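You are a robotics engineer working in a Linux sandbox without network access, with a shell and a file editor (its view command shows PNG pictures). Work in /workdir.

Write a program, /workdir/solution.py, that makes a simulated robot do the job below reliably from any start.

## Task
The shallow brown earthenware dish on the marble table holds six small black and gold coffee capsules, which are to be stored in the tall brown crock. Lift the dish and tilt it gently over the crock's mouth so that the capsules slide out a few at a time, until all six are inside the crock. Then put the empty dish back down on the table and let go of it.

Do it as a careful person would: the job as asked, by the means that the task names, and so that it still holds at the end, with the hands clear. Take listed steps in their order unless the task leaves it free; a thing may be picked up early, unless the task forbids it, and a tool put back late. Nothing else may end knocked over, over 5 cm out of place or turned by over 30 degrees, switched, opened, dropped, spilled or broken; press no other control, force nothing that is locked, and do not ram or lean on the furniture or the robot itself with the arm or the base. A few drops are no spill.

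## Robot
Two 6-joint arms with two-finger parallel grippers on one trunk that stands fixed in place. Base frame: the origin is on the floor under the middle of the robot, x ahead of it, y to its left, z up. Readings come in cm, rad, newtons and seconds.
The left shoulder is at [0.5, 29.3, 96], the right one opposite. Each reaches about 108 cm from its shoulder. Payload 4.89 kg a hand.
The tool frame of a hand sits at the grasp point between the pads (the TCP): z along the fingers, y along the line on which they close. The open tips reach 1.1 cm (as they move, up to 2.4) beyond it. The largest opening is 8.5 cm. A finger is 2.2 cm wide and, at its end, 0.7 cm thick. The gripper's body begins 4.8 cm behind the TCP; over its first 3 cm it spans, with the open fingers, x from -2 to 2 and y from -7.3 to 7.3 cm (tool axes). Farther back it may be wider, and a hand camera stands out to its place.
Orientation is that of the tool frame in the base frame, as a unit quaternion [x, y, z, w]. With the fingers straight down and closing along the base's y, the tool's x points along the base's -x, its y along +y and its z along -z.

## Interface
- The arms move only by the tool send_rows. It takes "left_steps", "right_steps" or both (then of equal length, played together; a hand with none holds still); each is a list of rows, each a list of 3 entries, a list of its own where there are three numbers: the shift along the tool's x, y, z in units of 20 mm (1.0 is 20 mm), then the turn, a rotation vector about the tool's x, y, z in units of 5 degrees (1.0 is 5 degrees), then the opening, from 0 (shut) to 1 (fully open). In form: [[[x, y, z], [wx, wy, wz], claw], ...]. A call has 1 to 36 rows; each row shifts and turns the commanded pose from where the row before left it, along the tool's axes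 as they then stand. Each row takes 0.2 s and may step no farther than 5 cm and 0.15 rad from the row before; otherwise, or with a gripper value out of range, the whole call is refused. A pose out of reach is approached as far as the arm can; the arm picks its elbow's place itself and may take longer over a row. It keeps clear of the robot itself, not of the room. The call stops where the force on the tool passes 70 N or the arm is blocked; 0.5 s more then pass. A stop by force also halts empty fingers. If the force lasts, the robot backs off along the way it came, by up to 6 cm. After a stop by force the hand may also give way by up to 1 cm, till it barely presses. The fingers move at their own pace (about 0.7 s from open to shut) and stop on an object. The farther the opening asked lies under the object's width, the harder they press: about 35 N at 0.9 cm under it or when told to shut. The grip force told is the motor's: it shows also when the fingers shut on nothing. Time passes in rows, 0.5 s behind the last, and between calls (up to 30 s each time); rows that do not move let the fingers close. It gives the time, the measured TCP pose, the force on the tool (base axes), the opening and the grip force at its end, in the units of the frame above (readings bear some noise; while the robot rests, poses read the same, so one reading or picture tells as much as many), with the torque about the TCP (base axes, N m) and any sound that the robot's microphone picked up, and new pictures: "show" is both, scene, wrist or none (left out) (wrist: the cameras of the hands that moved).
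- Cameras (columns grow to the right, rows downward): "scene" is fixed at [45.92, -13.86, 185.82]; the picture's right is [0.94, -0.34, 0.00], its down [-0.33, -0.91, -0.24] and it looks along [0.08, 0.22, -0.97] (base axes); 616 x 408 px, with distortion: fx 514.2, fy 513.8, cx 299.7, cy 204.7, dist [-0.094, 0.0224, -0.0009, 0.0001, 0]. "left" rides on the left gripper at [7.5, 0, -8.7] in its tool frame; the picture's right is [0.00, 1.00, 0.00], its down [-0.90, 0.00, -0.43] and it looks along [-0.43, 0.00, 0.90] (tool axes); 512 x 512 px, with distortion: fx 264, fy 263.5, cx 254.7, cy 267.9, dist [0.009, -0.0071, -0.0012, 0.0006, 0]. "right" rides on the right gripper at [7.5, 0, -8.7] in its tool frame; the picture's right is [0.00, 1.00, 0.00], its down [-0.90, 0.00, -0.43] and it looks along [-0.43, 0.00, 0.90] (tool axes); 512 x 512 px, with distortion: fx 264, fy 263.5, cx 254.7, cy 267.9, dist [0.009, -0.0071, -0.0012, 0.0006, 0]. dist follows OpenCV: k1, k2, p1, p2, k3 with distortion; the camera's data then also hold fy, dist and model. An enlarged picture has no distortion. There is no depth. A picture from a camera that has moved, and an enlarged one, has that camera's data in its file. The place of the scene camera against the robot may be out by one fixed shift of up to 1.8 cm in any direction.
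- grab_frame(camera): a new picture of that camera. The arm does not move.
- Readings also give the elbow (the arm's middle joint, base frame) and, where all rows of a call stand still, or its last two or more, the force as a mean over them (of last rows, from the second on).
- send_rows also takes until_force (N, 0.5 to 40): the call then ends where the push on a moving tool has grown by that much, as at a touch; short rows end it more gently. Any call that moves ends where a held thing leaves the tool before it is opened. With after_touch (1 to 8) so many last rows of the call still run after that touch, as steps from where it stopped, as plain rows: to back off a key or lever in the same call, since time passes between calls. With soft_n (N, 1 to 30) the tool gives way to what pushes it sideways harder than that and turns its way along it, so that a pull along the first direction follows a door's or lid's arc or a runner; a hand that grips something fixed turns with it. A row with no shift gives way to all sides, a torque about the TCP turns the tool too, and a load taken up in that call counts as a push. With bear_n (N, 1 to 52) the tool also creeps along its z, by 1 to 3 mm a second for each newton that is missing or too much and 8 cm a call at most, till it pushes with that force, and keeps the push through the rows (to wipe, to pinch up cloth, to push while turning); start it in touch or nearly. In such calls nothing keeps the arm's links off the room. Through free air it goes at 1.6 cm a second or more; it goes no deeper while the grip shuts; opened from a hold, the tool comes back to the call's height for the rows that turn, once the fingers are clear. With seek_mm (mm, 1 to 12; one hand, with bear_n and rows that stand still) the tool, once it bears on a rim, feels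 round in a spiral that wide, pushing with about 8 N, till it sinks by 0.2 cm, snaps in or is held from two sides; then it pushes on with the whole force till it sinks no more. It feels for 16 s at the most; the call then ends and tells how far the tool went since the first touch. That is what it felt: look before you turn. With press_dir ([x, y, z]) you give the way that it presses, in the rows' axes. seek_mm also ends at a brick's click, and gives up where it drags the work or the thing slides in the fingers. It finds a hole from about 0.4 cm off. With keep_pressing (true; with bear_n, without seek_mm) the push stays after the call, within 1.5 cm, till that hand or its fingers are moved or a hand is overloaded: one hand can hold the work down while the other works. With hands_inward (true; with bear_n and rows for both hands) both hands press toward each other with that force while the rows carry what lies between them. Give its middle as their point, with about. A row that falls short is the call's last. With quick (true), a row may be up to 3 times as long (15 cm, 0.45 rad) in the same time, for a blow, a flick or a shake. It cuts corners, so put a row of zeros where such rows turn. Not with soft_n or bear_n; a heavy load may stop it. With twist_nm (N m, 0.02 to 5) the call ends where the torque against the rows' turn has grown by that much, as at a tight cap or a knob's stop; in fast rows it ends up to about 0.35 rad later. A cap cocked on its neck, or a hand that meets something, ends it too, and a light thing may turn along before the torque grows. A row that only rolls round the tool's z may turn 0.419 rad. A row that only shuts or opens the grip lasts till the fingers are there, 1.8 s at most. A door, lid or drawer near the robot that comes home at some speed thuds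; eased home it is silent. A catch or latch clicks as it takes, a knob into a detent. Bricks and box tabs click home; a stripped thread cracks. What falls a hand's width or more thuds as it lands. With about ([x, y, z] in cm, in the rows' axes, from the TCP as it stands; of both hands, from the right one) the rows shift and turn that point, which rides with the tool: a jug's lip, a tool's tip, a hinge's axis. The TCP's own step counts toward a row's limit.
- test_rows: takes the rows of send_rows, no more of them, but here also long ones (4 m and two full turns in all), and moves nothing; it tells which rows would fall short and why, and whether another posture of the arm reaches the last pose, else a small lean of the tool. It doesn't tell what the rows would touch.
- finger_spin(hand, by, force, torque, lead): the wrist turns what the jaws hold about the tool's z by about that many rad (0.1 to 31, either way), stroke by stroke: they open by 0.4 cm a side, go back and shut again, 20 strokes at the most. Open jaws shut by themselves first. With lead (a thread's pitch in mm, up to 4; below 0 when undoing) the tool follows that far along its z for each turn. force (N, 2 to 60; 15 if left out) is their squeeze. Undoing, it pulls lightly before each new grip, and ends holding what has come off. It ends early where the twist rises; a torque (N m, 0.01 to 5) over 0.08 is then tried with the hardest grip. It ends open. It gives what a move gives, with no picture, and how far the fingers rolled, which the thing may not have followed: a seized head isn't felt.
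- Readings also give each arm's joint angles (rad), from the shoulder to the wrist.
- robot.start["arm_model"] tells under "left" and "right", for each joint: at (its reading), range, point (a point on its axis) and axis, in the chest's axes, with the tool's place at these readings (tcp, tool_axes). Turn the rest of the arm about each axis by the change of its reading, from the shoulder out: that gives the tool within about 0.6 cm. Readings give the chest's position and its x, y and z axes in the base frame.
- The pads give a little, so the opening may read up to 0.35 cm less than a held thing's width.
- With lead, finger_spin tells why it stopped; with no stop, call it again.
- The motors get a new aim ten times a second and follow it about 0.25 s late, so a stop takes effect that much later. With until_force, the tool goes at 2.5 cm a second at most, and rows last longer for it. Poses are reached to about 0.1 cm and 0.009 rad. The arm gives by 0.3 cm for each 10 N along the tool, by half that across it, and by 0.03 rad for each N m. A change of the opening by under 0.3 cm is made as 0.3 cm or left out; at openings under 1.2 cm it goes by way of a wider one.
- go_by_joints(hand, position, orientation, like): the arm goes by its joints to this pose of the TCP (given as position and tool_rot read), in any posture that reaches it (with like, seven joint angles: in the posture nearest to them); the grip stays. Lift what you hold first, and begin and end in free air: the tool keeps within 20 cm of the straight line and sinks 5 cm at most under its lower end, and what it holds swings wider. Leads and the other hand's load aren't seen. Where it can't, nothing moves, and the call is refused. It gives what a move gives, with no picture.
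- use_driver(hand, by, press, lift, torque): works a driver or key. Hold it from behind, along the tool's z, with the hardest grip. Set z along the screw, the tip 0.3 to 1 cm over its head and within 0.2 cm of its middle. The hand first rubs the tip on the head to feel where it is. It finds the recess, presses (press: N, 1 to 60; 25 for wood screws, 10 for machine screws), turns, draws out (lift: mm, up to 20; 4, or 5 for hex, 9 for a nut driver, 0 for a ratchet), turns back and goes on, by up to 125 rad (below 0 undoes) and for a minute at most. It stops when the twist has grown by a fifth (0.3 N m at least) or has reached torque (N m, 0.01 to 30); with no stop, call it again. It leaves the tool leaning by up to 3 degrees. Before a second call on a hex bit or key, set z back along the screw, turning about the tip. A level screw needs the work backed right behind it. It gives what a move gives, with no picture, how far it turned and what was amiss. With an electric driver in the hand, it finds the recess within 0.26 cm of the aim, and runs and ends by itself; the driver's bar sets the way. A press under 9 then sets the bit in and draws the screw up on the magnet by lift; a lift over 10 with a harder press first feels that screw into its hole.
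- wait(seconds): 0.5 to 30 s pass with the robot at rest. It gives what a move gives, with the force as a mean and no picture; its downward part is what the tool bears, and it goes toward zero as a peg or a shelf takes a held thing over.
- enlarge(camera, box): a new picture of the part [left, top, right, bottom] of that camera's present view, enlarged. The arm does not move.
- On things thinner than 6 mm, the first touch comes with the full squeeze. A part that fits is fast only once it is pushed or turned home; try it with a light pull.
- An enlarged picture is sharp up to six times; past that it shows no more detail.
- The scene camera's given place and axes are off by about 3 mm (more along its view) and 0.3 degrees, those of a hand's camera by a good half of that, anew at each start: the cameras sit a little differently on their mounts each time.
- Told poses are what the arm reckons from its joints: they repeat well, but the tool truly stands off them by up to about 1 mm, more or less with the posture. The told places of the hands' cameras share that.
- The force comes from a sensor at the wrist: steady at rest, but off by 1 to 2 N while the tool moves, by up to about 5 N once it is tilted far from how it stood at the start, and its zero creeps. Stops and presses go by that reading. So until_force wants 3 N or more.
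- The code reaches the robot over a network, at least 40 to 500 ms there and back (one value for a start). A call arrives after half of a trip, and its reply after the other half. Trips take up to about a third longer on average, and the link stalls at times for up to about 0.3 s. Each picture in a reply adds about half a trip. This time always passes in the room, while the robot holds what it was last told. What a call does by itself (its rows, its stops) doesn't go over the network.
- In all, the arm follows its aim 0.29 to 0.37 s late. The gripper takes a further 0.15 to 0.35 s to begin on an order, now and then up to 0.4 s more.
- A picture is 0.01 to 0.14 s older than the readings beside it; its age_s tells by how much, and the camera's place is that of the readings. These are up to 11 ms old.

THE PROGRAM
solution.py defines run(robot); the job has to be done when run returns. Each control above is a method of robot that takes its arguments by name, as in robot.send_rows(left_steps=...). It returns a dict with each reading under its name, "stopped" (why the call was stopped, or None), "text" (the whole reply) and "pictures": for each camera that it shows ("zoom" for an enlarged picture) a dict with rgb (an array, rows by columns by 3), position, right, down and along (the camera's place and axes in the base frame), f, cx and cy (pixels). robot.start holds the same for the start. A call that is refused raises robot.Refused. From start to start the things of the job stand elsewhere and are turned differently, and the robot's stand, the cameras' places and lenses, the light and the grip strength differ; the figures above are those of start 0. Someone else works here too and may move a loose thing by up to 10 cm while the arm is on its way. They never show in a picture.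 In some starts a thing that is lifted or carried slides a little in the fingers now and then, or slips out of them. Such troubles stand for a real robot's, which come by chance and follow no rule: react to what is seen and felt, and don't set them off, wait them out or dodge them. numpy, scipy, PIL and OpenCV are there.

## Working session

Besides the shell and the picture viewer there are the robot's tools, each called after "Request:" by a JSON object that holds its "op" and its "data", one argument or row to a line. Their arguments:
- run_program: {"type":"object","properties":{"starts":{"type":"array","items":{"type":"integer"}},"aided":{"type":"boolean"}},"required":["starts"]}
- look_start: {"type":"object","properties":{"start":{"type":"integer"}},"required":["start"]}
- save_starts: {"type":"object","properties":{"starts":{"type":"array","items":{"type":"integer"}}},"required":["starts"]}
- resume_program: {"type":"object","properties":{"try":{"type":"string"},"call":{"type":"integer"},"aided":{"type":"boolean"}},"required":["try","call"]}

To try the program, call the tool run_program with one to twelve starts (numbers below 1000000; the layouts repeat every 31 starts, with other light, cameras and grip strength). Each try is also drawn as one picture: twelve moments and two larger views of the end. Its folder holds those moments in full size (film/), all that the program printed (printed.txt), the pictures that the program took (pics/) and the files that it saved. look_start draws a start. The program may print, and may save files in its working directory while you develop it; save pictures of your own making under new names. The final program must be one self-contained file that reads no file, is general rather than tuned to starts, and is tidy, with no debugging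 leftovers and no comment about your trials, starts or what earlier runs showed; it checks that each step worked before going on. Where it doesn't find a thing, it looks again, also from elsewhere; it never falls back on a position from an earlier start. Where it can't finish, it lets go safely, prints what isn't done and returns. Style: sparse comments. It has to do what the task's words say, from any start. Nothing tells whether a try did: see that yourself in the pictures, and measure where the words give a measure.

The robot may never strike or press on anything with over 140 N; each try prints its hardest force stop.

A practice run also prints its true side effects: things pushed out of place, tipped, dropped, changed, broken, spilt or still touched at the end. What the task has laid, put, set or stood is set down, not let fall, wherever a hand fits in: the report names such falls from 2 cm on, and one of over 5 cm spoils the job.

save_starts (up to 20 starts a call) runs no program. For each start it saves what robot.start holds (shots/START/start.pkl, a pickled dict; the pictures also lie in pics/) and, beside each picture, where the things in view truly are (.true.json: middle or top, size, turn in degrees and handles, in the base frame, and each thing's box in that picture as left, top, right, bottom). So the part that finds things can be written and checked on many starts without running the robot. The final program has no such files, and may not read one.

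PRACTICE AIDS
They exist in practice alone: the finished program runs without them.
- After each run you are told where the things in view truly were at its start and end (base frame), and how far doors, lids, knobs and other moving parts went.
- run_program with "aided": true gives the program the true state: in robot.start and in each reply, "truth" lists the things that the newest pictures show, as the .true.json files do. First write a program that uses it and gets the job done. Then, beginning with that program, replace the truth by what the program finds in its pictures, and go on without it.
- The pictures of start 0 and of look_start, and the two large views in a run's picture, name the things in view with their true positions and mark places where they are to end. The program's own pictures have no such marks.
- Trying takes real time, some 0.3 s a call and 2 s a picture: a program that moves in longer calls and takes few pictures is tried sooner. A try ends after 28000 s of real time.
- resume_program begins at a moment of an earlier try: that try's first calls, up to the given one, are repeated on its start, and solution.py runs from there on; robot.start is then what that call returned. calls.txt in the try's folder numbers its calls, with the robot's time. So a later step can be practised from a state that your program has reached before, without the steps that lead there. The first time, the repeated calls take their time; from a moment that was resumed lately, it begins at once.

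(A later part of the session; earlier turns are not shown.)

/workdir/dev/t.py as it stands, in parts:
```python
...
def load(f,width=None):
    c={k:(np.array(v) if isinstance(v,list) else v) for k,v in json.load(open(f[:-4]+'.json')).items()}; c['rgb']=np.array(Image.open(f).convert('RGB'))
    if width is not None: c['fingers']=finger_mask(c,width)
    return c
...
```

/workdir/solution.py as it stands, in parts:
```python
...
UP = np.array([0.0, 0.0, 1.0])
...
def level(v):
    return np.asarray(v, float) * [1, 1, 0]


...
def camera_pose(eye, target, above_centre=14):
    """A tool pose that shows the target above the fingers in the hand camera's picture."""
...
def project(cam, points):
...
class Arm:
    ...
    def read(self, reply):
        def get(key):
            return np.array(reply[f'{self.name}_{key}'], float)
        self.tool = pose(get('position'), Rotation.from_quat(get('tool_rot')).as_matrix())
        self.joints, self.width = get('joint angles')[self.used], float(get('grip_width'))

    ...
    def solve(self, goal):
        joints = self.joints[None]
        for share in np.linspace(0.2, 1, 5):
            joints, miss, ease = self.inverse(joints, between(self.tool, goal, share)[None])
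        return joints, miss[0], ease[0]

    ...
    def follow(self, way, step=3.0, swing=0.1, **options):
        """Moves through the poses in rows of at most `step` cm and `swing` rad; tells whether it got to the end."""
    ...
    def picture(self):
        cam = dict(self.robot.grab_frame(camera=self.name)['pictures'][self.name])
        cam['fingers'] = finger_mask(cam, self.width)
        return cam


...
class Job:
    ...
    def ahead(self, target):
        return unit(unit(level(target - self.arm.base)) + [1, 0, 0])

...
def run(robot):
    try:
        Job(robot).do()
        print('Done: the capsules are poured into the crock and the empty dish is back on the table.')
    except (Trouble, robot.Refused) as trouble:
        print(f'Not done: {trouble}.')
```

```bash
cd /workdir && cat src/c_arm.py src/d_plan.py
```

```text
# ---------------------------------------------------------------- arms

class Arm:
    # Spheres round the nearly shut gripper and its camera: x, y, z in the tool frame, and radius.
    HAND = np.array([(0, 0, -1, 1.8), (0, 3, -3, 1.7), (0, -3, -3, 1.7), (0, 5, -6.2, 1.8), (0, -5, -6.2, 1.8),
                     (0, 1.6, -7.3, 2.3), (0, -1.6, -7.3, 2.3), (7.9, 0, -9.7, 2), (-4, 0, -10, 2.7),
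                     (0, 0, -12, 4), (0, 0, -16, 4.2), (0, 0, -20, 4.3), (0, 0, -25, 5)])

    def __init__(self, robot, name):
        self.robot, self.name, self.claw = robot, name, 1.0
        model = robot.start['arm_model'][name]
        chest = pose(robot.start['chest position'], np.transpose(robot.start['chest axes']))
        self.used = [i for i, axis in enumerate(model['axis']) if np.linalg.norm(axis) > 0.5]
        self.zero, self.limits = np.array(model['at'])[self.used], np.array(model['range'])[self.used]
        self.points = place(chest, np.array(model['point'])[self.used])
        self.axes = unit(np.array(model['axis'])[self.used]) @ chest[:3, :3].T
        self.tool_zero = chest @ pose(model['tcp'], np.transpose(model['tool_axes']))
        self.base = self.points[0]
        self.read(robot.start)
        self.posture = 1
        self.posture = np.sign(self.inverse(self.joints[None], self.tool[None])[2][0])
        self.park_pose = camera_pose([26, np.sign(self.base[1]) * 56, 142], [80, 0, 90], 0)
        self.parked = np.concatenate(self.spheres(self.solve(self.park_pose)[0]), 1)
        self.other = None

    def read(self, reply):
        def get(key):
            return np.array(reply[f'{self.name}_{key}'], float)
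        self.tool = pose(get('position'), Rotation.from_quat(get('tool_rot')).as_matrix())
        self.joints, self.width = get('joint angles')[self.used], float(get('grip_width'))

    def forward(self, joints):
        frame, points, axes = pose(np.zeros((len(joints), 3))), [], []
        for j in range(6):
            points.append(place(frame, self.points[j:j + 1])[:, 0])
            axes.append(frame[:, :3, :3] @ self.axes[j])
            spin = turn(self.axes[j], np.degrees(joints[:, j] - self.zero[j]))
            frame = frame @ pose(self.points[j] - spin @ self.points[j], spin)
        return frame @ self.tool_zero, np.stack(points, 1), np.stack(axes, 1)

    def inverse(self, joints, goal):
        """Joint angles for a batch of poses, the miss in cm, and the signed distance from a singular posture."""
        for last in (False, False, False, False, True):
            tool, points, axes = self.forward(joints)
            miss = np.hstack([(goal - tool)[:, :3, 3] / 30,
                              Rotation.from_matrix(goal[:, :3, :3] @ tool[:, :3, :3].transpose(0, 2, 1)).as_rotvec()])
            jac = np.concatenate([np.cross(axes, tool[:, None, :3, 3] - points) / 30, axes], 2)
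            square = jac @ jac.transpose(0, 2, 1) + 1e-4 * np.eye(6)
            if last:
                ease = np.sqrt(np.linalg.eigvalsh(square)[:, 0]) * np.sign(np.linalg.det(jac))
                return joints, 30 * np.linalg.norm(miss, axis=1), ease * self.posture
            step = np.linalg.solve(square, jac @ miss[..., None])[..., 0]
            joints = joints + step / np.maximum(1, np.abs(step).max(1, keepdims=True) / 0.5)

    def solve(self, goal):
        joints = self.joints[None]
        for share in np.linspace(0.2, 1, 5):
            joints, miss, ease = self.inverse(joints, between(self.tool, goal, share)[None])
        return joints, miss[0], ease[0]

    def reaches(self, goal):
        _, miss, ease = self.solve(goal)
        return miss < 0.5 and ease > 0.15

    @classmethod
    def hand(cls, tools):
        return np.concatenate([place(tools, cls.HAND[:, :3]), np.tile(cls.HAND[:, 3:], (len(tools), 1, 1))], 2)

    def spheres(self, joints):
        """Spheres (x, y, z, radius) round the hand, the wrist and the two long links."""
        tool, p, axes = self.forward(joints)
        centre = place(tool, [(0, 0, -24.2)])[:, 0]
        elbow = p[:, 2] + axes[:, 2] * ((p[:, 3] - p[:, 2]) * axes[:, 2]).sum(1, keepdims=True)

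        def rod(a, b, shares, radius):
            return np.stack([np.column_stack([a + (b - a) * s, np.full(len(a), radius)]) for s in shares], 1)
        wrist = np.concatenate([rod(p[:, 3], p[:, 4], (-0.15, 0.5, 1), 4.6), rod(p[:, 4], centre, (-0.2, 0.5), 4.6)], 1)
        links = np.concatenate([rod(elbow, p[:, 3], np.linspace(0, 0.85, 7), 4.5),
                                rod(p[:, 1], p[:, 2], np.linspace(0, 1, 7), 5.8)], 1)
        return self.hand(tool), wrist, links

    def rows(self, poses):
        steps = [np.linalg.inv(a) @ b for a, b in zip([self.tool] + list(poses), poses)]
        return [[(s[:3, 3] / 2).tolist(), (Rotation.from_matrix(s[:3, :3]).as_rotvec(degrees=True) / 5).tolist(),
                 self.claw] for s in steps]

    def can_follow(self, way):
        return 'fall short' not in self.robot.test_rows(**{f'{self.name}_steps': self.rows(way)})['text']

    def follow(self, way, step=3.0, swing=0.1, **options):
        """Moves through the poses in rows of at most `step` cm and `swing` rad; tells whether it got to the end."""
        poses = []
        for a, b in zip([self.tool] + list(way), way):
            shift, spin = apart(a, b)
            count = max(1, int(np.ceil(max(shift / step, spin / swing) - 0.15)))
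            poses += [between(a, b, k / count) for k in range(1, count + 1)]
        calls = -(-len(poses) // 36)
        for part in np.array_split(np.array(poses), calls):
            reply = self.robot.send_rows(**{f'{self.name}_steps': self.rows(part)}, **options)
            self.read(reply)
            shift, spin = apart(self.tool, part[-1])
            if reply['stopped'] or shift > 0.7 or spin > 0.05:
                return False
        return True

    def park(self):
        """Takes the arm out of the way, with its camera on the table."""
        self.claw = 1.0
        if apart(self.tool, self.park_pose)[0] > 1:
            self.follow(overhead(self.tool, self.park_pose), step=4)

    def set_claw(self, claw):
        self.claw = claw
        self.read(self.robot.send_rows(**{f'{self.name}_steps': [[[0, 0, 0], [0, 0, 0], claw]] * 6}))

    def rest(self, seconds=0.5):
        self.read(self.robot.wait(seconds=seconds))

    def picture(self):
        cam = dict(self.robot.grab_frame(camera=self.name)['pictures'][self.name])
        cam['fingers'] = finger_mask(cam, self.width)
        return cam


class Grip:
    """Keeps track of how the dish sits in the fingers; `hold` is the tool's pose in the dish's frame."""

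    def __init__(self, arm, planned, take_views):
        self.arm, self.hold, self.take_views = arm, planned, take_views
        self.refit(self.inner() * (arm.width / 2 - 0.35) - self.pinch()[1], [0, 0.15, 0.2, 3, 3, 4], 0)
        self.first_hold, self.first_width = self.hold, self.width

    def dish(self):
        return self.arm.tool @ np.linalg.inv(self.hold)

    def inner(self):
        """The sign of the tool's y that points into the dish."""
        return np.sign(np.linalg.inv(self.hold)[1, 3])

    def pinch(self):
        """The rim's point between the fingers, in the tool's frame."""
        rim = place(np.linalg.inv(self.hold), circle(DISH_R, 720))
        return rim[np.argmin(np.abs(rim[:, 0]) + (np.linalg.norm(rim, axis=1) > 8))]

    def refit(self, shift, spread, least_gain):
        """The rim goes along with the inner pad by `shift`; beyond that the dish can do little but turn about it."""
        self.views, self.width = self.take_views(), self.arm.width
        tool = self.arm.tool @ pose([0, shift, 0])
        old, joint = tool @ np.linalg.inv(self.hold), tool @ pose(self.pinch())
        new, support, before = fit_outline(self.views, 'dish', old, spread, joint)
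        self.hold = np.linalg.inv(new if support >= before + least_gain else old) @ self.arm.tool

    def update(self):
        """Tells whether the dish is still between the fingers, and if so brings the hold up to date."""
        if self.arm.width < 0.25:
            self.arm.rest()
        if self.arm.width < 0.25:
            return False
        change = self.arm.width - self.width
        doubt = np.clip(abs(change) - 0.06, 0, 0.4) * np.array([0, 0.2, 2.5, 15, 8, 5])
        self.refit(self.inner() * change / 2, doubt + [0, 0.1, 0.3, 4, 6, 4], 0.01)
        return True

    def has_slipped(self):
        shift, spin = apart(self.hold, self.first_hold)
        return shift > 0.9 or spin > 0.16 or not 0.55 < self.width < self.first_width + 0.3

    def landing(self, spot):
        """The tool's pose for the dish on this spot; the hand leans only a little to make up for a sag."""
        spin = apart(self.hold, self.first_hold)[1]
        return spot @ between(self.first_hold, self.hold, 0.2 / max(spin, 0.2))

# ---------------------------------------------------------------- planning

class Room:
    """Distances to the things on the table, each seen point standing for a post down to the table."""
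    ORIGIN, SHAPE = np.array([0, -100, TABLE_Z]), (150, 200, 56)

    def __init__(self, points, centre, mouth):
        on_dish = (np.linalg.norm(level(points - centre), axis=1) < DISH_R + 3) & (points[:, 2] < centre[2] + 3)
        on_crock = np.linalg.norm(level(points - mouth), axis=1) < CROCK_R + 3
        cells = np.round(points[~on_dish & ~on_crock] - self.ORIGIN).astype(int)
        cells = cells[((cells[:, :2] >= 0) & (cells[:, :2] < self.SHAPE[:2])).all(1)]
        tops = np.zeros(self.SHAPE[:2])
        np.maximum.at(tops, (cells[:, 0], cells[:, 1]), cells[:, 2])

        # A tall glass vessel may show only its neck, so it is taken to widen below.
        off = np.hypot(*np.mgrid[-4:5, -4:5])
        tops = np.maximum(tops, ndimage.grey_dilation(tops * (tops > 15), footprint=off <= 4, structure=-3 * off))
        solid = (np.arange(self.SHAPE[2]) <= tops[..., None]) & (tops[..., None] > 0)
        self.field = ndimage.distance_transform_edt(~solid) if solid.any() else np.full(self.SHAPE, 99.0)

    def gap(self, spheres):
        at = np.moveaxis(spheres[..., :3] - self.ORIGIN, -1, 0)
        return (ndimage.map_coordinates(self.field, at, order=1, mode='nearest') - spheres[..., 3]).min(-1)


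def gap_to_crock(spheres, mouth):
    d = spheres[..., :3] - mouth
    radius = np.interp(d[..., 2], [-6, 0], [CROCK_R, MOUTH_OUTER_R + 0.5])
    out = np.maximum(np.hypot(d[..., 0], d[..., 1]) - radius, 0)
    return (np.hypot(out, np.maximum(d[..., 2], 0)) - spheres[..., 3]).min(-1)


def gap_to_trunk(spheres):
    """The trunk is a board that bears the arms and a post in its middle."""
    x, y, z, radius = np.moveaxis(spheres, -1, 0)
    board, post = np.hypot(np.maximum(x - 16, 0), np.maximum(z - 96, 0)), np.hypot(np.maximum(x - 4, 0), y) - 4
    return (np.minimum(board, post) - radius).min(-1)


def gap_between(a, b):
    return (np.linalg.norm(a[:, :, None, :3] - b[:, None, :, :3], axis=-1)
            - a[:, :, None, 3] - b[:, None, :, 3]).min((1, 2))


def short_of(value, wanted, least):
    """No cost above `wanted`, a cost of 1 at `least`, and a prohibitive one below that."""
    return np.clip((wanted - value) / (wanted - least), 0, None) ** 2 + 100 * (value < least)


def judge(arm, joints, way, room, mouth, holds=None):
    """Follows a batch of tool paths with the arm's model; gives the last joint angles and each path's cost."""
    worst = np.zeros((8, len(joints)))
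    alive = np.arange(len(joints))
    joints = joints.copy()
    for tools in way:
        q, miss, ease = arm.inverse(joints[alive], tools[alive])
        hand, wrist, links = arm.spheres(q)
        limbs = np.concatenate([wrist, links], 1)
        near, load, rim_cost = np.concatenate([hand, wrist], 1), hand[:, :10], 0 * miss
        if holds is not None:
            rim = place(tools[alive] @ np.linalg.inv(holds[alive]), circle(DISH_R - 2, 8) - 2 * UP)
            rim = np.concatenate([rim, np.full(rim.shape[:2] + (1,), 2.5)], 2)
            load, rim_cost = np.concatenate([load, rim], 1), 6 * short_of(room.gap(rim), 4, -3)
        margin = np.minimum(q - arm.limits[:, 0], arm.limits[:, 1] - q).min(1)
        lowest = (limbs[..., 2] - limbs[..., 3] + 99 * (limbs[..., 0] < 35)).min(1) - TABLE_Z
        costs = [100 * (miss > 0.5) + 4 * short_of(ease, 0.27, 0.09) + 2 * short_of(margin, 0.35, 0.08),
                 14 * short_of(room.gap(hand), 4.5, -1.5) + 6 * short_of(gap_to_crock(hand, mouth), 4.5, 0.5),
                 6 * short_of(np.minimum(room.gap(limbs), gap_to_crock(limbs, mouth)), 10, 2),
                 3 * short_of(lowest, 30, 4),
                 3 * short_of(np.minimum(gap_between(load, links), gap_between(wrist[:, 2:], links[:, 7:])), 7, 1.5),
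                 3 * short_of(gap_to_trunk(near), 15, 5),
                 3 * short_of(gap_between(near, arm.other.parked[:, len(Arm.HAND):]), 20, 11),
                 rim_cost]
        worst[:, alive] = np.maximum(worst[:, alive], costs)
        joints[alive] = q
        alive = alive[worst[:, alive].max(0) < 100]
        if not len(alive):
            break
    return joints, worst.sum(0)


def aside(dish, mouth, distance):
    """The dish drawn a little towards the hand and the crock, where there is room."""
    return pose(distance * unit(level(dish[..., :3, 0]) + unit(level(mouth - dish[..., :3, 3])))) @ dish


def raised(dish, mouth):
    return pose((mouth[2] + LIP_HEIGHTS[0] - HEIGHTS['dish']) * UP) @ aside(dish, mouth, 2)


def backed(tool, distance, rise=0.0):
    return pose(rise * UP) @ tool @ pose([0, 0, -distance])


def overhead(a, b):
    """A way from one tool pose to another that passes above everything on the table."""
    way = np.array([between(a, b, share) for share in (0.2, 0.4, 0.6, 0.8, 1)])
    way[:-1, ..., 2, 3] = np.maximum(way[:-1, ..., 2, 3], TRAVEL_Z)
    return list(way)


def grip_way(dish, hold, mouth):
    """The tool's way down to the rim and up again with the dish."""
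    grip = dish @ hold
    return [backed(grip, 8, 18), backed(grip, 8), backed(grip, 3), grip, backed(grip, 0, 8), raised(dish, mouth) @ hold]


def pour_way(start, hold, mouth, heading, lip):
    """The tool's way from the raised dish to the steepest tilt, with some room to rise from there."""
    way = [between(start, pouring(mouth, heading, lip, 0), share) for share in (0.25, 0.5, 0.7, 0.85)]
    way += [pouring(mouth, heading, lip, tilt) for tilt in np.linspace(0, max(POUR_STAGES), 9)]
    return [dish @ hold for dish in way + [backed(way[-1], 0, 3)]]


def plan_pours(arm, joints, starts, holds, room, mouth):
    """For each of a batch of holds the ways to pour, best first, as rows of cost, heading and lip."""
    lips, swings = np.array(list(itertools.product((90, 120, *range(135, 226, 15), 240, 270), range(-150, 151, 15)))).T
    which = np.repeat(np.arange(len(joints)), len(lips))
    lips, swings = np.tile(lips, len(joints)), np.tile(swings, len(joints))
    headings = bearing(starts[which]) + swings + lips
    way = pour_way(starts[which], holds[which], mouth, headings, lips)
    cost = judge(arm, joints[which], way, room, mouth, holds[which])[1]

    # Pouring to one side of the grip makes the dish swing between the fingers.
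    cost += 0.3 * (swings / 90) ** 2 + 8 * np.sin(np.radians(lips)) ** 2
    pours = np.column_stack([cost, headings, lips]).reshape(len(joints), -1, 3)
    return [rows[np.argsort(rows[:, 0])][:(rows[:, 0] < 100).sum()] for rows in pours]


def plan_grips(arms, centre, mouth, room, blamed):
    """The ways to do the whole job, best first: the arm, the dish's frame, the hold and the tool's way."""
    options = np.array(list(itertools.product(range(0, 360, 5), (-1, 1), range(-20, 21, 10))))
    dishes = pose(centre, turn(UP, options[:, 0]))
    holds = np.array([grip_frame(side, slant) for _, side, slant in options])
    dislike = 0.8 * (options[:, 2] / 20) ** 2 + sum(blame * (dishes[:, :3, 0] @ side > 0.98) for side, blame in blamed)
    free = room.gap(Arm.hand(dishes @ holds)) > -1.5
    dishes, holds, dislike, found = dishes[free], holds[free], dislike[free], []
    for arm in arms if free.any() else []:
        way, tops = grip_way(dishes, holds, mouth), raised(dishes, mouth)
        joints, cost = judge(arm, np.tile(arm.joints, (len(holds), 1)), overhead(arm.tool, way[0])[:-1], room, mouth)
        joints, more = judge(arm, joints, way, room, mouth)
        cost = 100 * (cost >= 100) + more + dislike
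        few = [i for i in np.argsort(cost)[:72:2] if cost[i] < 100]
        for i, pours in zip(few, plan_pours(arm, joints[few], tops[few], holds[few], room, mouth) if few else []):
            if len(pours):
                whole_way = [tools[i] for tools in way] + pour_way(tops[i], holds[i], mouth, *pours[0, 1:])
                found.append((cost[i] + pours[0, 0], arm, dishes[i], holds[i], whole_way))
    return [plan[1:] for plan in sorted(found, key=lambda plan: plan[0])]
```

```bash
cd /workdir && cat src/e_job.py
```

```text
# ---------------------------------------------------------------- the job

class Job:
    def __init__(self, robot):
        self.robot = robot
        self.arms = [Arm(robot, 'left'), Arm(robot, 'right')]
        self.arms[1].other, self.arms[0].other = self.arms
        self.arm = self.grip = self.room = self.home = self.overview = None
        self.places, self.blamed, self.trail, self.floors = {}, [], [], []
        self.scene_shift = np.zeros(3)

    def use(self, arm):
        self.arm = arm
        arm.other.park()

    # ------------------------------------------------------------ looking

    def scene(self):
        cam = self.robot.grab_frame(camera='scene')['pictures']['scene']
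        return dict(cam, position=cam['position'] + self.scene_shift)

    def views(self):
        return [self.arm.picture(), self.scene(), self.arm.other.picture()]

    def clear_scene(self):
        for arm in self.arms:
            arm.park()
        return self.scene()

    def ahead(self, target):
        return unit(unit(level(target - self.arm.base)) + [1, 0, 0])

    def look(self, target, back):
        """A picture of the target from above and `back` cm short of it, or from as near to there as the arm gets."""
        self.use(min(self.arms, key=lambda arm: np.linalg.norm(arm.base - target) - 20 * (arm is self.arm)))
        spots = [camera_pose(level(target - (back + more) * self.ahead(target)) + EYE_Z * UP, target)
                 for more in range(0, 41, 4)]
        self.arm.claw = 1.0
        self.arm.follow(overhead(self.arm.tool, next(filter(self.arm.reaches, spots), spots[-1])), step=4)
        return self.arm.picture()

    def overviews(self):
        yield self.overview
        yield self.clear_scene()
        for y, x in itertools.product((22, -22), (62, 92)):
            yield self.look(np.array([x, y, TABLE_Z]), 20)

    def guesses(self, kind):
        if kind in self.places:
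            yield self.places[kind]
        for cam in self.overviews():
            rough, score = find_round(cam, kind, np.array([70, 0, HEIGHTS[kind]]), 60)
            if score > LEAST_SCORE[kind]:
                yield rough

    def search(self, kind, back, with_capsules=False):
        """Finds the dish or the crock and gives the close picture that confirms its place."""
        for rough in self.guesses(kind):
            view = self.look(rough, back)
            found = locate(view, kind, rough, 14)
            if found is not None and (not with_capsules or holds_capsules(view, pose(found))):
                self.places[kind] = found
                return view
        raise Trouble(f'the {kind} was not found')

    def look_into_crock(self):
        view = self.search('crock', 4)
        self.floors.append(crock_floor(view, self.places['crock']))

    def survey(self, view):
        """Adds two views to that of the dish, finds the crock and maps what else stands about."""
        views, centre = [view], self.places['dish']
        for side in (7, -7):
            offset = side * np.cross(UP, self.ahead(centre)) - 10 * self.ahead(centre)
            if not self.arm.follow([camera_pose(view['position'] + offset, centre)], step=4):
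                raise Setback('the camera could not be brought over the table')
            views.append(self.arm.picture())
        self.look_into_crock()
        mouth = self.places['crock']
        self.room = Room(standing_things(views), centre, mouth)

        # The scene camera is a little out of true; the crock tells by how much.
        seen = locate(self.overview, 'crock', mouth, 4)
        if seen is not None:
            self.scene_shift += mouth - seen

    def watch_crock(self):
        """The arm and the dish may hide the crock, so only a sighting in another place counts."""
        mouth = self.places['crock']
        places = [locate(cam, 'crock', mouth, 12) for cam in self.grip.views[1:]]
        if min((np.linalg.norm(seen - mouth) for seen in places if seen is not None), default=0) > 1.7:
            raise Setback('the crock is not where it was', 1)

    # ------------------------------------------------------------ handling

    def entry(self, tool):
        """The way onto the rim, nearer the dish's middle at first so that the inner finger clears it."""
        inward = pose(-0.45 * self.home[:3, 0])
        return [backed(tool, 8), inward @ backed(tool, 5), inward @ backed(tool, 2.8), tool]

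    def choose_grip(self):
        plans = plan_grips(self.arms, self.places['dish'], self.places['crock'], self.room, self.blamed)
        for arm, self.home, hold, way in plans:
            self.use(arm)
            if arm.can_follow(overhead(arm.tool, way[0]) + way[1:]):
                return hold
        raise Setback('no grip was found from which an arm can pour')

    def take(self, hold):
        arm, centre = self.arm, self.places['dish']
        arm.claw = GRIP_OPENING
        if not (arm.follow(overhead(arm.tool, backed(self.home @ hold, 8, 18)))
                and arm.follow([backed(self.home @ hold, 8)], step=0.5, until_force=6)):
            arm.follow([backed(arm.tool, 0, 18)])
            raise Setback('the hand was stopped on its way to the dish', 3)
        seen = locate(arm.picture(), 'dish', centre, 12)
        if seen is None or np.linalg.norm(seen - centre) > 1.5:
            arm.follow([backed(arm.tool, 0, 18)])
            raise Setback('the dish is not seen where it was', 1)
        self.home[:3, 3] = seen

        # The outer fingertip ends so low that it may touch what the dish stands on.
        arm.follow(self.entry(self.home @ hold), step=0.5, until_force=6)
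        if apart(arm.tool, self.home @ hold)[0] < 0.5:
            arm.set_claw(0.0)
            if 0.55 < arm.width < 1.7:
                self.grip = Grip(arm, hold, self.views)
                dish = self.grip.dish()
                self.home = pose(level(dish[:3, 3]) + seen[2] * UP, turn(UP, bearing(dish)))
                return
        self.let_go()
        raise Setback('the fingers did not get onto the rim', 3)

    def let_go(self):
        arm, self.grip, self.trail = self.arm, None, []
        if arm.claw == 0:
            arm.set_claw(max(GRIP_OPENING, (arm.width + 1.2) / 8.5))
        arm.follow(self.entry(arm.tool)[-2::-1], step=0.5, until_force=8)
        arm.follow([backed(arm.tool, 0, 18)])

    def watch_dish(self):
        if not self.grip.update():
            self.let_go()
            raise Setback('the dish has slipped out of the fingers', 1)

    def carry(self, way, force):
        """Takes the dish through these poses and notes the hand's trail; tells whether it got to the end."""
        way = [dish @ self.grip.hold for dish in way]
        done = self.arm.follow(way, step=0.5, swing=0.03, until_force=force)
        nearest = np.argmin([np.dot(apart(self.arm.tool, tool), [1, 20]) for tool in way])
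        self.trail += way[:nearest + done]
        self.watch_dish()
        return done

    def advance(self, way, force, wary):
        done = self.carry(way, force)
        if wary and self.grip.has_slipped():
            raise Setback('the dish has slipped in the fingers', 0.5)
        if wary:
            self.watch_crock()
        if not done:
            raise Setback('the dish was stopped on its way to the crock', 2)

    def lift(self, top, wary):
        for share, force in ((0.13, 15), (0.55, 6), (1, 6)):
            self.trail = []
            self.advance([between(self.home, top, share)], force, wary)

    def choose_pour(self, top):
        """The heading and the lip to pour with, for the hold as it now is."""
        arm, mouth, hold = self.arm, self.places['crock'], self.grip.hold
        pours, = plan_pours(arm, arm.joints[None], top[None], hold[None], self.room, mouth)
        for _, heading, lip in pours[:20]:
            if arm.can_follow(pour_way(top, hold, mouth, heading, lip)):
                return heading, lip
        raise Setback('the arm cannot pour with this hold', 3)

    def bring_over(self, top, heading, lip, wary):
        way = [between(top, pouring(self.places['crock'], heading, lip, 0), share) for share in np.linspace(0, 1, 13)]
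        for part in (way[1:7], way[7:]):
            self.advance(part, 6, wary)

    def pour(self, heading, lip, wary):
        rise = 0
        for goal in POUR_STAGES:
            while not self.tilt(self.places['crock'] + rise * UP, heading, lip, goal):
                rise += 0.8
                if rise > 2.5:
                    raise Setback('the dish cannot be tilted any farther', 3)
                self.arm.follow([backed(self.arm.tool, 0, 0.8)], step=0.4)
            if wary and goal < 60:
                self.watch_crock()
            if goal > 100:
                self.arm.rest(1)
                if not holds_capsules(self.arm.picture(), self.grip.dish()):
                    return

    def tilt(self, mouth, heading, lip, goal):
        axes = self.grip.dish()[:3, :3]
        now = np.degrees(np.arccos(min(1, axes[2, 2])))
        if now > 30:
            # Turning the hand against a swing would only feed it, so the dish pours the way that it hangs.
            heading, lip = np.degrees(np.arctan2([axes[1, 2], -axes[2, 1]], [axes[0, 2], -axes[2, 0]]))
        degrees_per_row = 0.5 if 60 < goal < 100 else 1.0
        tilts = np.linspace(now, goal, int(abs(goal - now) / degrees_per_row) + 2)[1:]
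        return self.carry([pouring(mouth, heading, lip, tilt) for tilt in tilts], 4)

    def retrace(self):
        """Takes the hand back along its trail, as much higher as the dish needs to clear the crock."""
        way, self.trail = np.array([self.arm.tool] + self.trail[::-3] + self.trail[:1]), []
        hull = np.vstack([circle(radius, 36) + z * UP for radius, z in DISH_PROFILE])
        for part in np.array_split(way, -(-len(way) // 12)):
            self.watch_dish()
            lowest = place(part @ np.linalg.inv(self.grip.hold), hull)[..., 2].min(1)
            part[:, 2, 3] += np.maximum(self.places['crock'][2] + 2.5 - lowest, 0)
            if not (self.arm.follow(part, step=1.2, swing=0.06) or self.arm.follow(part[-1:], step=0.6, swing=0.03)):
                raise Trouble('the arm cannot bring the dish back from the crock, so it is still in the hand')

    def put_back(self):
        if len(self.trail) > 1:
            self.retrace()
        for distance in (0, 1.2, -1, 2.5):
            if self.set_down(aside(self.home, self.places['crock'], distance)):
                self.let_go()
                return
            self.arm.follow([backed(self.arm.tool, 0, 3)], step=0.5)
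        raise Trouble('the dish could not be set down, so it is still in the hand')

    def set_down(self, spot):
        """Lowers the dish onto the spot and tells whether it stands there."""
        def height():
            return (place(self.grip.dish(), [GRIP_POINT]) - place(spot, [GRIP_POINT]))[0, 2]

        top = raised(spot, self.places['crock'])
        for stop in (between(spot, top, 0.55), between(spot, top, 0.13)):
            if height() > stop[2, 3] - spot[2, 3] + 1:
                self.watch_dish()
                if not self.arm.follow([self.grip.landing(stop)], step=0.5, swing=0.03, until_force=5):
                    break
        self.watch_dish()

        # A dish that sags touches down with its far side first and needs a firmer push to lie flat.
        for force in (4, 8, 12):
            if height() > 8:
                break
            self.arm.follow([backed(self.grip.landing(spot), 0, -1.5)], step=0.25, swing=0.02, until_force=force)
            if height() < 0.7:
                return True
        return False

    # ------------------------------------------------------------ the whole job

    def try_to_pour(self, view, wary):
        """While `wary`, a slip or a doubt about the crock's place is reason enough to start over."""
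        self.survey(view)
        self.take(self.choose_grip())
        top = raised(self.home, self.places['crock'])
        self.lift(top, wary)
        heading, lip = self.choose_pour(top)
        self.bring_over(top, heading, lip, wary)
        self.pour(heading, lip, wary)

    def attempt(self, step, *arguments):
        try:
            step(*arguments)
        except self.robot.Refused as refusal:
            print(f'Setback: {refusal}.')
        except Setback as setback:
            print(f'Setback: {setback}.')
            if setback.blame:
                self.blamed.append((self.home[:3, 0], setback.blame))

    def check_result(self, first_scene):
        self.look_into_crock()
        if np.nanstd(self.floors[-1] - self.floors[0]) < 0.1:
            raise Trouble('the dish is empty and put back, but no capsules are seen in the crock')
        if shows_strays(first_scene, self.overview, self.places['dish'], self.places['crock']):
            raise Trouble('the dish is empty and put back, but a capsule may have fallen beside the crock')

    def do(self):
        first_scene = self.overview = self.clear_scene()
        view = self.search('dish', 18, with_capsules=True)
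        for count in range(ATTEMPTS):
            self.attempt(self.try_to_pour, view, count < WARY_ATTEMPTS)
            if self.grip:
                self.attempt(self.put_back)
            if self.grip:
                raise Trouble('the dish could not be put back, so it is still in the hand')
            self.overview = self.clear_scene()
            view = self.search('dish', 18)
            if not holds_capsules(view, pose(self.places['dish'])):
                return self.check_result(first_scene)
        raise Trouble('capsules are still in the dish')


def run(robot):
    try:
        Job(robot).do()
        print('Done: the capsules are poured into the crock and the empty dish is back on the table.')
    except (Trouble, robot.Refused) as trouble:
        print(f'Not done: {trouble}.')
```

```bash
cd /workdir && cat > dev/tidy.py <<'EOF'
import ast,re,sys
src=open('solution.py').read()
for i,l in enumerate(src.split('\n'),1):
    if len(l)>120: print('long',i,len(l))
    if l.rstrip()!=l: print('trail',i)
t=ast.parse(src)
words=re.findall(r'[A-Za-z_][A-Za-z_0-9]*',src)
from collections import Counter
c=Counter(words)
for n in ast.walk(t):
    if isinstance(n,(ast.FunctionDef,ast.ClassDef)) and c[n.name]<2: print('unused def',n.name)
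    if isinstance(n,ast.Name) and isinstance(n.ctx,ast.Store) and c[n.id]<2: print('unused name',n.id)
    if isinstance(n,ast.Attribute) and isinstance(n.ctx,ast.Store) and c[n.attr]<2: print('unused attr',n.attr)
    if isinstance(n,ast.FunctionDef):
        names=[m for m in ast.walk(n) if isinstance(m,ast.Name)]
        loads={m.id for m in names if isinstance(m.ctx,ast.Load)}
        for m in names:
            if isinstance(m.ctx,ast.Store) and m.id not in loads and m.id!='_': print('unused local',n.name,m.id)
        for a in n.args.args:
            if a.arg not in loads and a.arg not in('self','cls'): print('unused arg',n.name,a.arg)
print([w for w in ('truth','open','pickle','imwrite','trial','debug') if c[w]])
EOF
python3 dev/tidy.py; python3 -c "import solution"; grep -n -B3 '^# -----' solution.py | head -40
```

```text
unused def run
[]
48-    """The job cannot be finished."""
49-
50-
51:# ---------------------------------------------------------------- geometry
--
137-    return pose(eye - axes @ CAMERA_AT, axes)
138-
139-
140:# ---------------------------------------------------------------- vision
--
348-    patches = np.array([areas[near].sum() for near in cloud.query_ball_point(cloud.data, 4.0)])
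349-    return first['position'] + sights[patches > 5.5]
350-
351:# ---------------------------------------------------------------- arms
--
520-        spin = apart(self.hold, self.first_hold)[1]
521-        return spot @ between(self.first_hold, self.hold, 0.2 / max(spin, 0.2))
522-
523:# ---------------------------------------------------------------- planning
--
670-    return [plan[1:] for plan in sorted(found, key=lambda plan: plan[0])]
671-
672-
673:# ---------------------------------------------------------------- the job
```

```bash
cd /workdir && sed -i '1i\\' src/c_arm.py src/d_plan.py && cat src/a_head.py src/b_vision.py src/c_arm.py src/d_plan.py src/e_job.py > solution.py && python3 dev/tidy.py; python3 -c "import solution"; grep -n -B3 '^# -----' solution.py | sed -n 10,24p; python3 -c "
for s in (217+0,217+13,217+10,217+18,217+2,217+5,217+20,217+24): print(s, s%31)"
```

```text
unused def run
[]
--
349-    return first['position'] + sights[patches > 5.5]
350-
351-
352:# ---------------------------------------------------------------- arms
--
522-        return spot @ between(self.first_hold, self.hold, 0.2 / max(spin, 0.2))
523-
524-
525:# ---------------------------------------------------------------- planning
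--
672-    return [plan[1:] for plan in sorted(found, key=lambda plan: plan[0])]
673-
674-
675:# ---------------------------------------------------------------- the job
217 0
230 13
227 10
235 18
219 2
222 5
237 20
241 24
```

Request:
{"op": "run_program", "data": {
  "starts": [217,230,227,235,219,222]
}}

```text
start 217: the program ran to its end; ended at 178 s after 128 calls; force stops 0; side effects: none; picture: runs/028_start217/film.png
truly, at the start (base frame, cm): earthenware dish middle [78.1, -6.8, 76.9], turned 180.0 degrees; salting crock middle [57.0, 7.9, 84.3], turned -180.0 degrees; coffee capsule middle [83.1, -9.3, 76.5], turned 101.0 degrees; coffee capsule middle [79.7, -11.8, 76.5], turned 129.0 degrees; coffee capsule middle [83.7, -5.2, 76.5], turned 177.0 degrees; coffee capsule middle [74.1, -6.8, 76.5], turned 180.0 degrees; coffee capsule middle [78.1, -2.8, 76.5], turned 180.0 degrees; coffee capsule middle [78.1, -6.8, 76.5], turned 180.0 degrees
truly, at the end (base frame, cm): earthenware dish middle [78.2, -7.0, 76.9], turned 179.0 degrees; salting crock middle [57.0, 7.9, 84.3], turned -180.0 degrees; coffee capsule middle [57.8, 11.9, 76.3], turned -142.0 degrees; coffee capsule middle [60.0, 4.8, 76.3], turned 25.0 degrees; coffee capsule middle [54.3, 5.7, 76.3], turned -170.0 degrees; coffee capsule middle [55.1, 11.4, 76.3], turned 14.0 degrees; coffee capsule middle [62.0, 7.0, 76.3], turned 166.0 degrees; coffee capsule middle [60.5, 10.9, 76.4], turned -98.0 degrees
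Done: the capsules are poured into the crock and the empty dish is back on the table.

start 230: the program ran to its end; ended at 191 s after 129 calls; force stops 0; side effects: none; picture: runs/028_start230/film.png
truly, at the start (base frame, cm): earthenware dish middle [76.8, 6.8, 76.9], turned 0.0 degrees; salting crock middle [97.9, -7.9, 84.3], turned 0.0 degrees; coffee capsule middle [71.8, 9.3, 76.5], turned -79.0 degrees; coffee capsule middle [75.2, 11.8, 76.5], turned -51.0 degrees; coffee capsule middle [71.2, 5.2, 76.5], turned -3.0 degrees; coffee capsule middle [80.8, 6.8, 76.5], turned 0.0 degrees; coffee capsule middle [76.8, 2.8, 76.5], turned 0.0 degrees; coffee capsule middle [76.8, 6.8, 76.5], turned 0.0 degrees
truly, at the end (base frame, cm): earthenware dish middle [76.2, 7.5, 76.9], turned 6.0 degrees; salting crock middle [97.9, -7.9, 84.3], turned 0.0 degrees; coffee capsule middle [100.3, -4.7, 76.2], turned 159.0 degrees; coffee capsule middle [102.0, -7.3, 76.2], turned 119.0 degrees; coffee capsule middle [94.4, -11.1, 76.3], turned -120.0 degrees; coffee capsule middle [102.2, -9.8, 76.2], turned -53.0 degrees; coffee capsule middle [99.2, -11.4, 76.3], turned 16.0 degrees
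Done: the capsules are poured into the crock and the empty dish is back on the table.

start 227: the program ran to its end; ended at 235 s after 129 calls; force stops 0; side effects: none; picture: runs/028_start227/film.png
truly, at the start (base frame, cm): earthenware dish middle [75.0, 0.0, 76.9], turned -180.0 degrees; salting crock middle [54.0, 14.8, 84.3], turned 180.0 degrees; coffee capsule middle [80.0, -2.5, 76.5], turned 101.0 degrees; coffee capsule middle [76.6, -5.0, 76.5], turned 129.0 degrees; coffee capsule middle [80.6, 1.6, 76.5], turned 177.0 degrees; coffee capsule middle [71.0, 0.0, 76.5], turned 180.0 degrees; coffee capsule middle [75.0, 4.0, 76.5], turned 180.0 degrees; coffee capsule middle [75.0, 0.0, 76.5], turned 180.0 degrees
truly, at the end (base frame, cm): earthenware dish middle [74.6, 0.3, 76.9], turned -174.0 degrees; salting crock middle [54.0, 14.8, 84.3], turned 180.0 degrees; coffee capsule middle [49.6, 14.3, 76.2], turned -13.0 degrees; coffee capsule middle [51.0, 17.7, 76.4], turned -153.0 degrees; coffee capsule middle [57.9, 11.7, 76.3], turned 132.0 degrees; coffee capsule middle [58.1, 15.8, 76.4], turned 2.0 degrees; coffee capsule middle [51.5, 10.9, 76.2], turned 177.0 degrees; coffee capsule middle [54.3, 10.1, 76.2], turned 84.0 degrees
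Done: the capsules are poured into the crock and the empty dish is back on the table.

start 235: the program ran to its end; ended at 362 s after 205 calls; force stops 0; side effects: none; picture: runs/028_start235/film.png
truly, at the start (base frame, cm): earthenware dish middle [66.9, -6.8, 76.9], turned 180.0 degrees; salting crock middle [45.8, 7.9, 84.3], turned 180.0 degrees; coffee capsule middle [71.9, -9.3, 76.5], turned 101.0 degrees; coffee capsule middle [68.5, -11.8, 76.5], turned 129.0 degrees; coffee capsule middle [72.5, -5.2, 76.5], turned 177.0 degrees; coffee capsule middle [62.9, -6.8, 76.5], turned 180.0 degrees; coffee capsule middle [66.9, -2.8, 76.5], turned 180.0 degrees; coffee capsule middle [66.9, -6.8, 76.5], turned 180.0 degrees
truly, at the end (base frame, cm): earthenware dish middle [66.6, -5.1, 76.9], turned -173.0 degrees; salting crock middle [45.8, 7.9, 84.3], turned 180.0 degrees; coffee capsule middle [47.7, 4.1, 76.4], turned 116.0 degrees; coffee capsule middle [41.8, 6.4, 76.2], turned 146.0 degrees; coffee capsule middle [44.0, 4.2, 76.2], turned 177.0 degrees; coffee capsule middle [50.5, 6.5, 76.3], turned 86.0 degrees; coffee capsule middle [41.6, 10.3, 76.3], turned 20.0 degrees; coffee capsule middle [44.7, 12.2, 76.3], turned -86.0 degrees
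Setback: the dish has slipped in the fingers.
Setback: the dish has slipped in the fingers.
Done: the capsules are poured into the crock and the empty dish is back on the table.

start 219: the program ran to its end; ended at 210 s after 129 calls; force stops 0; side effects: none; picture: runs/028_start219/film.png
truly, at the start (base frame, cm): earthenware dish middle [67.0, -11.8, 76.9], turned 180.0 degrees; salting crock middle [45.9, 2.9, 84.3], turned 180.0 degrees; coffee capsule middle [72.0, -14.3, 76.5], turned 101.0 degrees; coffee capsule middle [68.6, -16.8, 76.5], turned 129.0 degrees; coffee capsule middle [72.6, -10.2, 76.5], turned 177.0 degrees; coffee capsule middle [63.0, -11.8, 76.5], turned 180.0 degrees; coffee capsule middle [67.0, -7.8, 76.5], turned 180.0 degrees; coffee capsule middle [67.0, -11.8, 76.5], turned 180.0 degrees
truly, at the end (base frame, cm): earthenware dish middle [66.1, -12.0, 76.9], turned -176.0 degrees; salting crock middle [45.9, 2.9, 84.3], turned 180.0 degrees; coffee capsule middle [50.0, 4.8, 76.4], turned 19.0 degrees; coffee capsule middle [46.7, 2.4, 76.4], turned -107.0 degrees; coffee capsule middle [43.0, -0.1, 76.2], turned -14.0 degrees; coffee capsule middle [41.8, 4.5, 76.2], turned -36.0 degrees; coffee capsule middle [45.6, 7.1, 76.4], turned 134.0 degrees; coffee capsule middle [49.6, 0.1, 76.4], turned -171.0 degrees
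Done: the capsules are poured into the crock and the empty dish is back on the table.

start 222: the program ran to its end; ended at 217 s after 129 calls; force stops 0; side effects: none; picture: runs/028_start222/film.png
truly, at the start (base frame, cm): earthenware dish middle [70.8, -11.8, 76.9], turned 180.0 degrees; salting crock middle [49.7, 2.9, 84.3], turned 180.0 degrees; coffee capsule middle [75.8, -14.3, 76.5], turned 101.0 degrees; coffee capsule middle [72.4, -16.8, 76.5], turned 129.0 degrees; coffee capsule middle [76.4, -10.2, 76.5], turned 177.0 degrees; coffee capsule middle [66.8, -11.8, 76.5], turned 180.0 degrees; coffee capsule middle [70.8, -7.8, 76.5], turned 180.0 degrees; coffee capsule middle [70.8, -11.8, 76.5], turned 180.0 degrees
truly, at the end (base frame, cm): earthenware dish middle [70.6, -11.7, 76.9], turned -179.0 degrees; salting crock middle [49.7, 2.9, 84.3], turned 180.0 degrees; coffee capsule middle [53.8, 0.4, 76.3], turned -109.0 degrees; coffee capsule middle [50.7, -0.9, 76.3], turned -131.0 degrees; coffee capsule middle [45.6, 4.6, 76.4], turned -74.0 degrees; coffee capsule middle [46.9, 7.0, 76.4], turned 33.0 degrees; coffee capsule middle [46.3, 0.3, 76.2], turned 166.0 degrees; coffee capsule middle [50.0, 6.9, 76.3], turned 152.0 degrees
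Done: the capsules are poured into the crock and the empty dish is back on the table.
```

```bash
cd /workdir && ls runs/028_start230 runs/028_start230/pics | tail -30; ls runs/028_start230/film; tail -8 runs/028_start230/calls.txt
```

```text
117_right.json
117_right.png
118_scene.json
118_scene.png
119_left.json
119_left.png
121_right.json
121_right.png
122_scene.json
122_scene.png
123_left.json
123_left.png
125_right.json
125_right.png
126_scene.json
126_scene.png
127_left.json
127_left.png
129_right.json
129_right.png
130_scene.json
130_scene.png
131_left.json
131_left.png
138_scene.json
138_scene.png
140_right.json
140_right.png
142_right.json
142_right.png
00_0s.png
01_18s.png
02_44s.png
03_61s.png
04_73s.png
05_86s.png
06_95s.png
07_113s.png
08_130s.png
09_145s.png
10_162s.png
11_191s.png
122 178.2 s send_rows
123 180.1 s send_rows
124 184.9 s send_rows
125 185.0 s grab_frame
126 188.9 s send_rows
127 189.1 s grab_frame
128 191.2 s send_rows
129 191.3 s grab_frame
```

View /workdir/runs/028_start230/film.png

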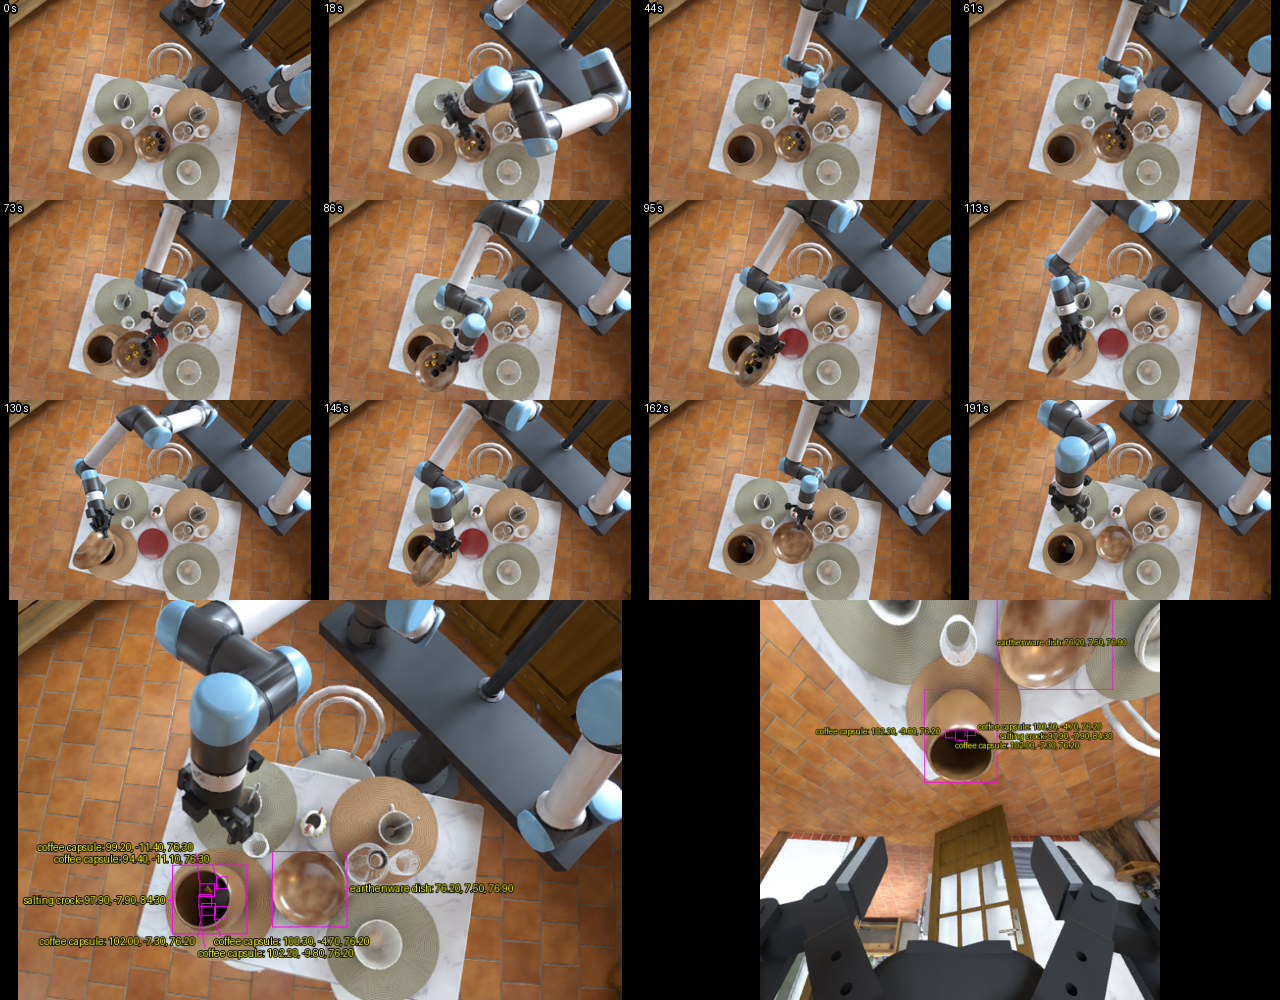

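```bash
cd /workdir && python3 - <<'EOF'
import json,numpy as np,cv2,glob
import solution as S
d='runs/028_start230/pics/'
tiles=[]
for n in ('131_left','138_scene','140_right','142_right'):
    j=json.load(open(d+n+'.json')); im=cv2.imread(d+n+'.png')
    cam={k:(np.array(v) if isinstance(v,list) else v) for k,v in j.items()}
    uv=S.project(cam,[[97.9,-7.9,94.3]])[0].astype(int)
    x,y=np.clip(uv,60,[im.shape[1]-60,im.shape[0]-60])
    t=cv2.resize(im[y-60:y+60,x-60:x+60],None,fx=4,fy=4,interpolation=cv2.INTER_CUBIC)
    tiles.append((255*(t/255.)**0.55).astype(np.uint8))
cv2.imwrite('dev/v230.png',np.vstack([np.hstack(tiles[:2]),np.hstack(tiles[2:])]))
EOF
cat runs/028_start230/printed.txt; ls runs/028_start230; ls runs/028_start230/pics | grep -c png
```

```text
Done: the capsules are poured into the crock and the empty dish is back on the table.
calls.txt
film
film.png
pics
printed.txt
solution.py
88
```

View /workdir/dev/v230.png

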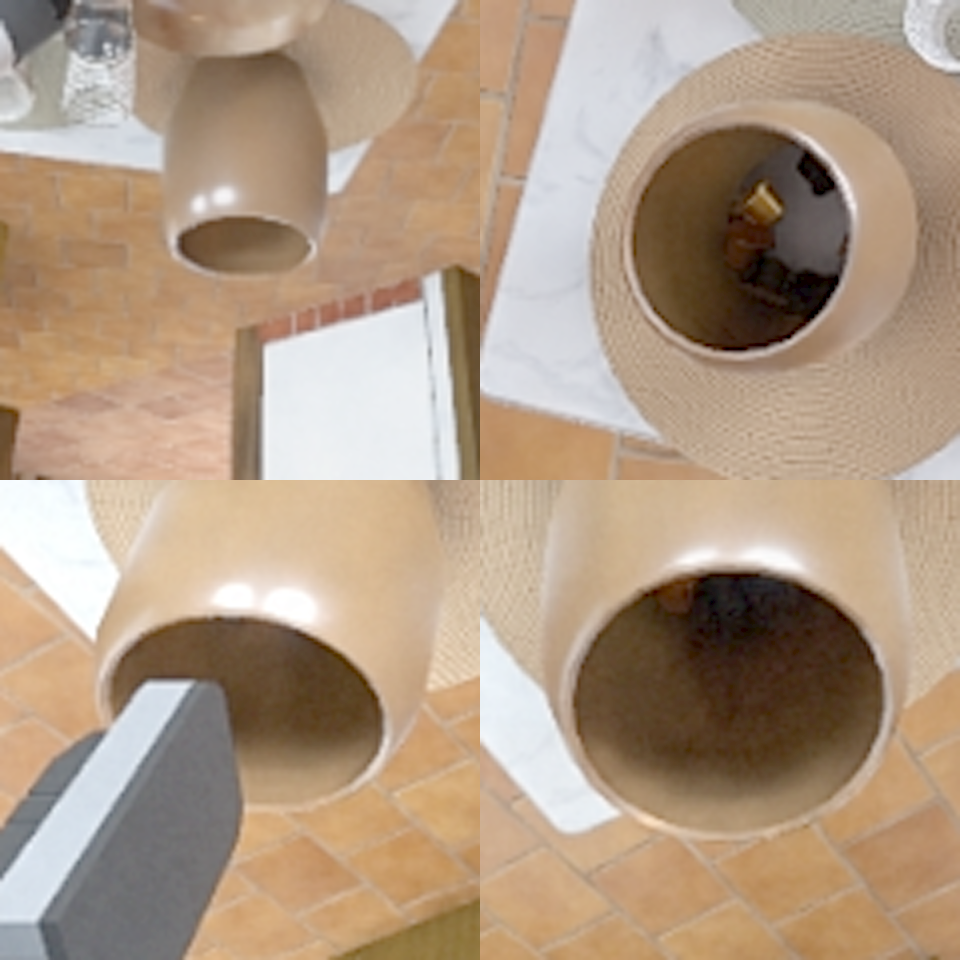

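```bash
cd /workdir && cp solution.py dev/clean_v1.py && python3 - <<'EOF'
src=open('dev/clean_v1.py').read()
src=src[:src.index('def run(robot):')]+'''def run(robot):
    job = Job(robot)
    arm = job.arms[1]
    mouth = np.array([97.9, -7.9, 94.3])
    for z, back, ac in ((125, 1, 35), (122, 3, 35), (122, 6, 35), (122, 10, 35)):
        goal = camera_pose(level(mouth - back * job.ahead(mouth)) + z * UP if setattr(job, 'arm', arm) is None else 0, mouth, ac)
        print(back, arm.solve(goal)[1:], goal[:3, 3])
        if arm.solve(goal)[1] < 0.5 and arm.solve(goal)[2] > 0.08:
            print(arm.follow([goal]))
            break
    arm.picture()
'''
open('solution.py','w').write(src)
EOF
python3 -c "import solution"
```

```text
(no output)
```

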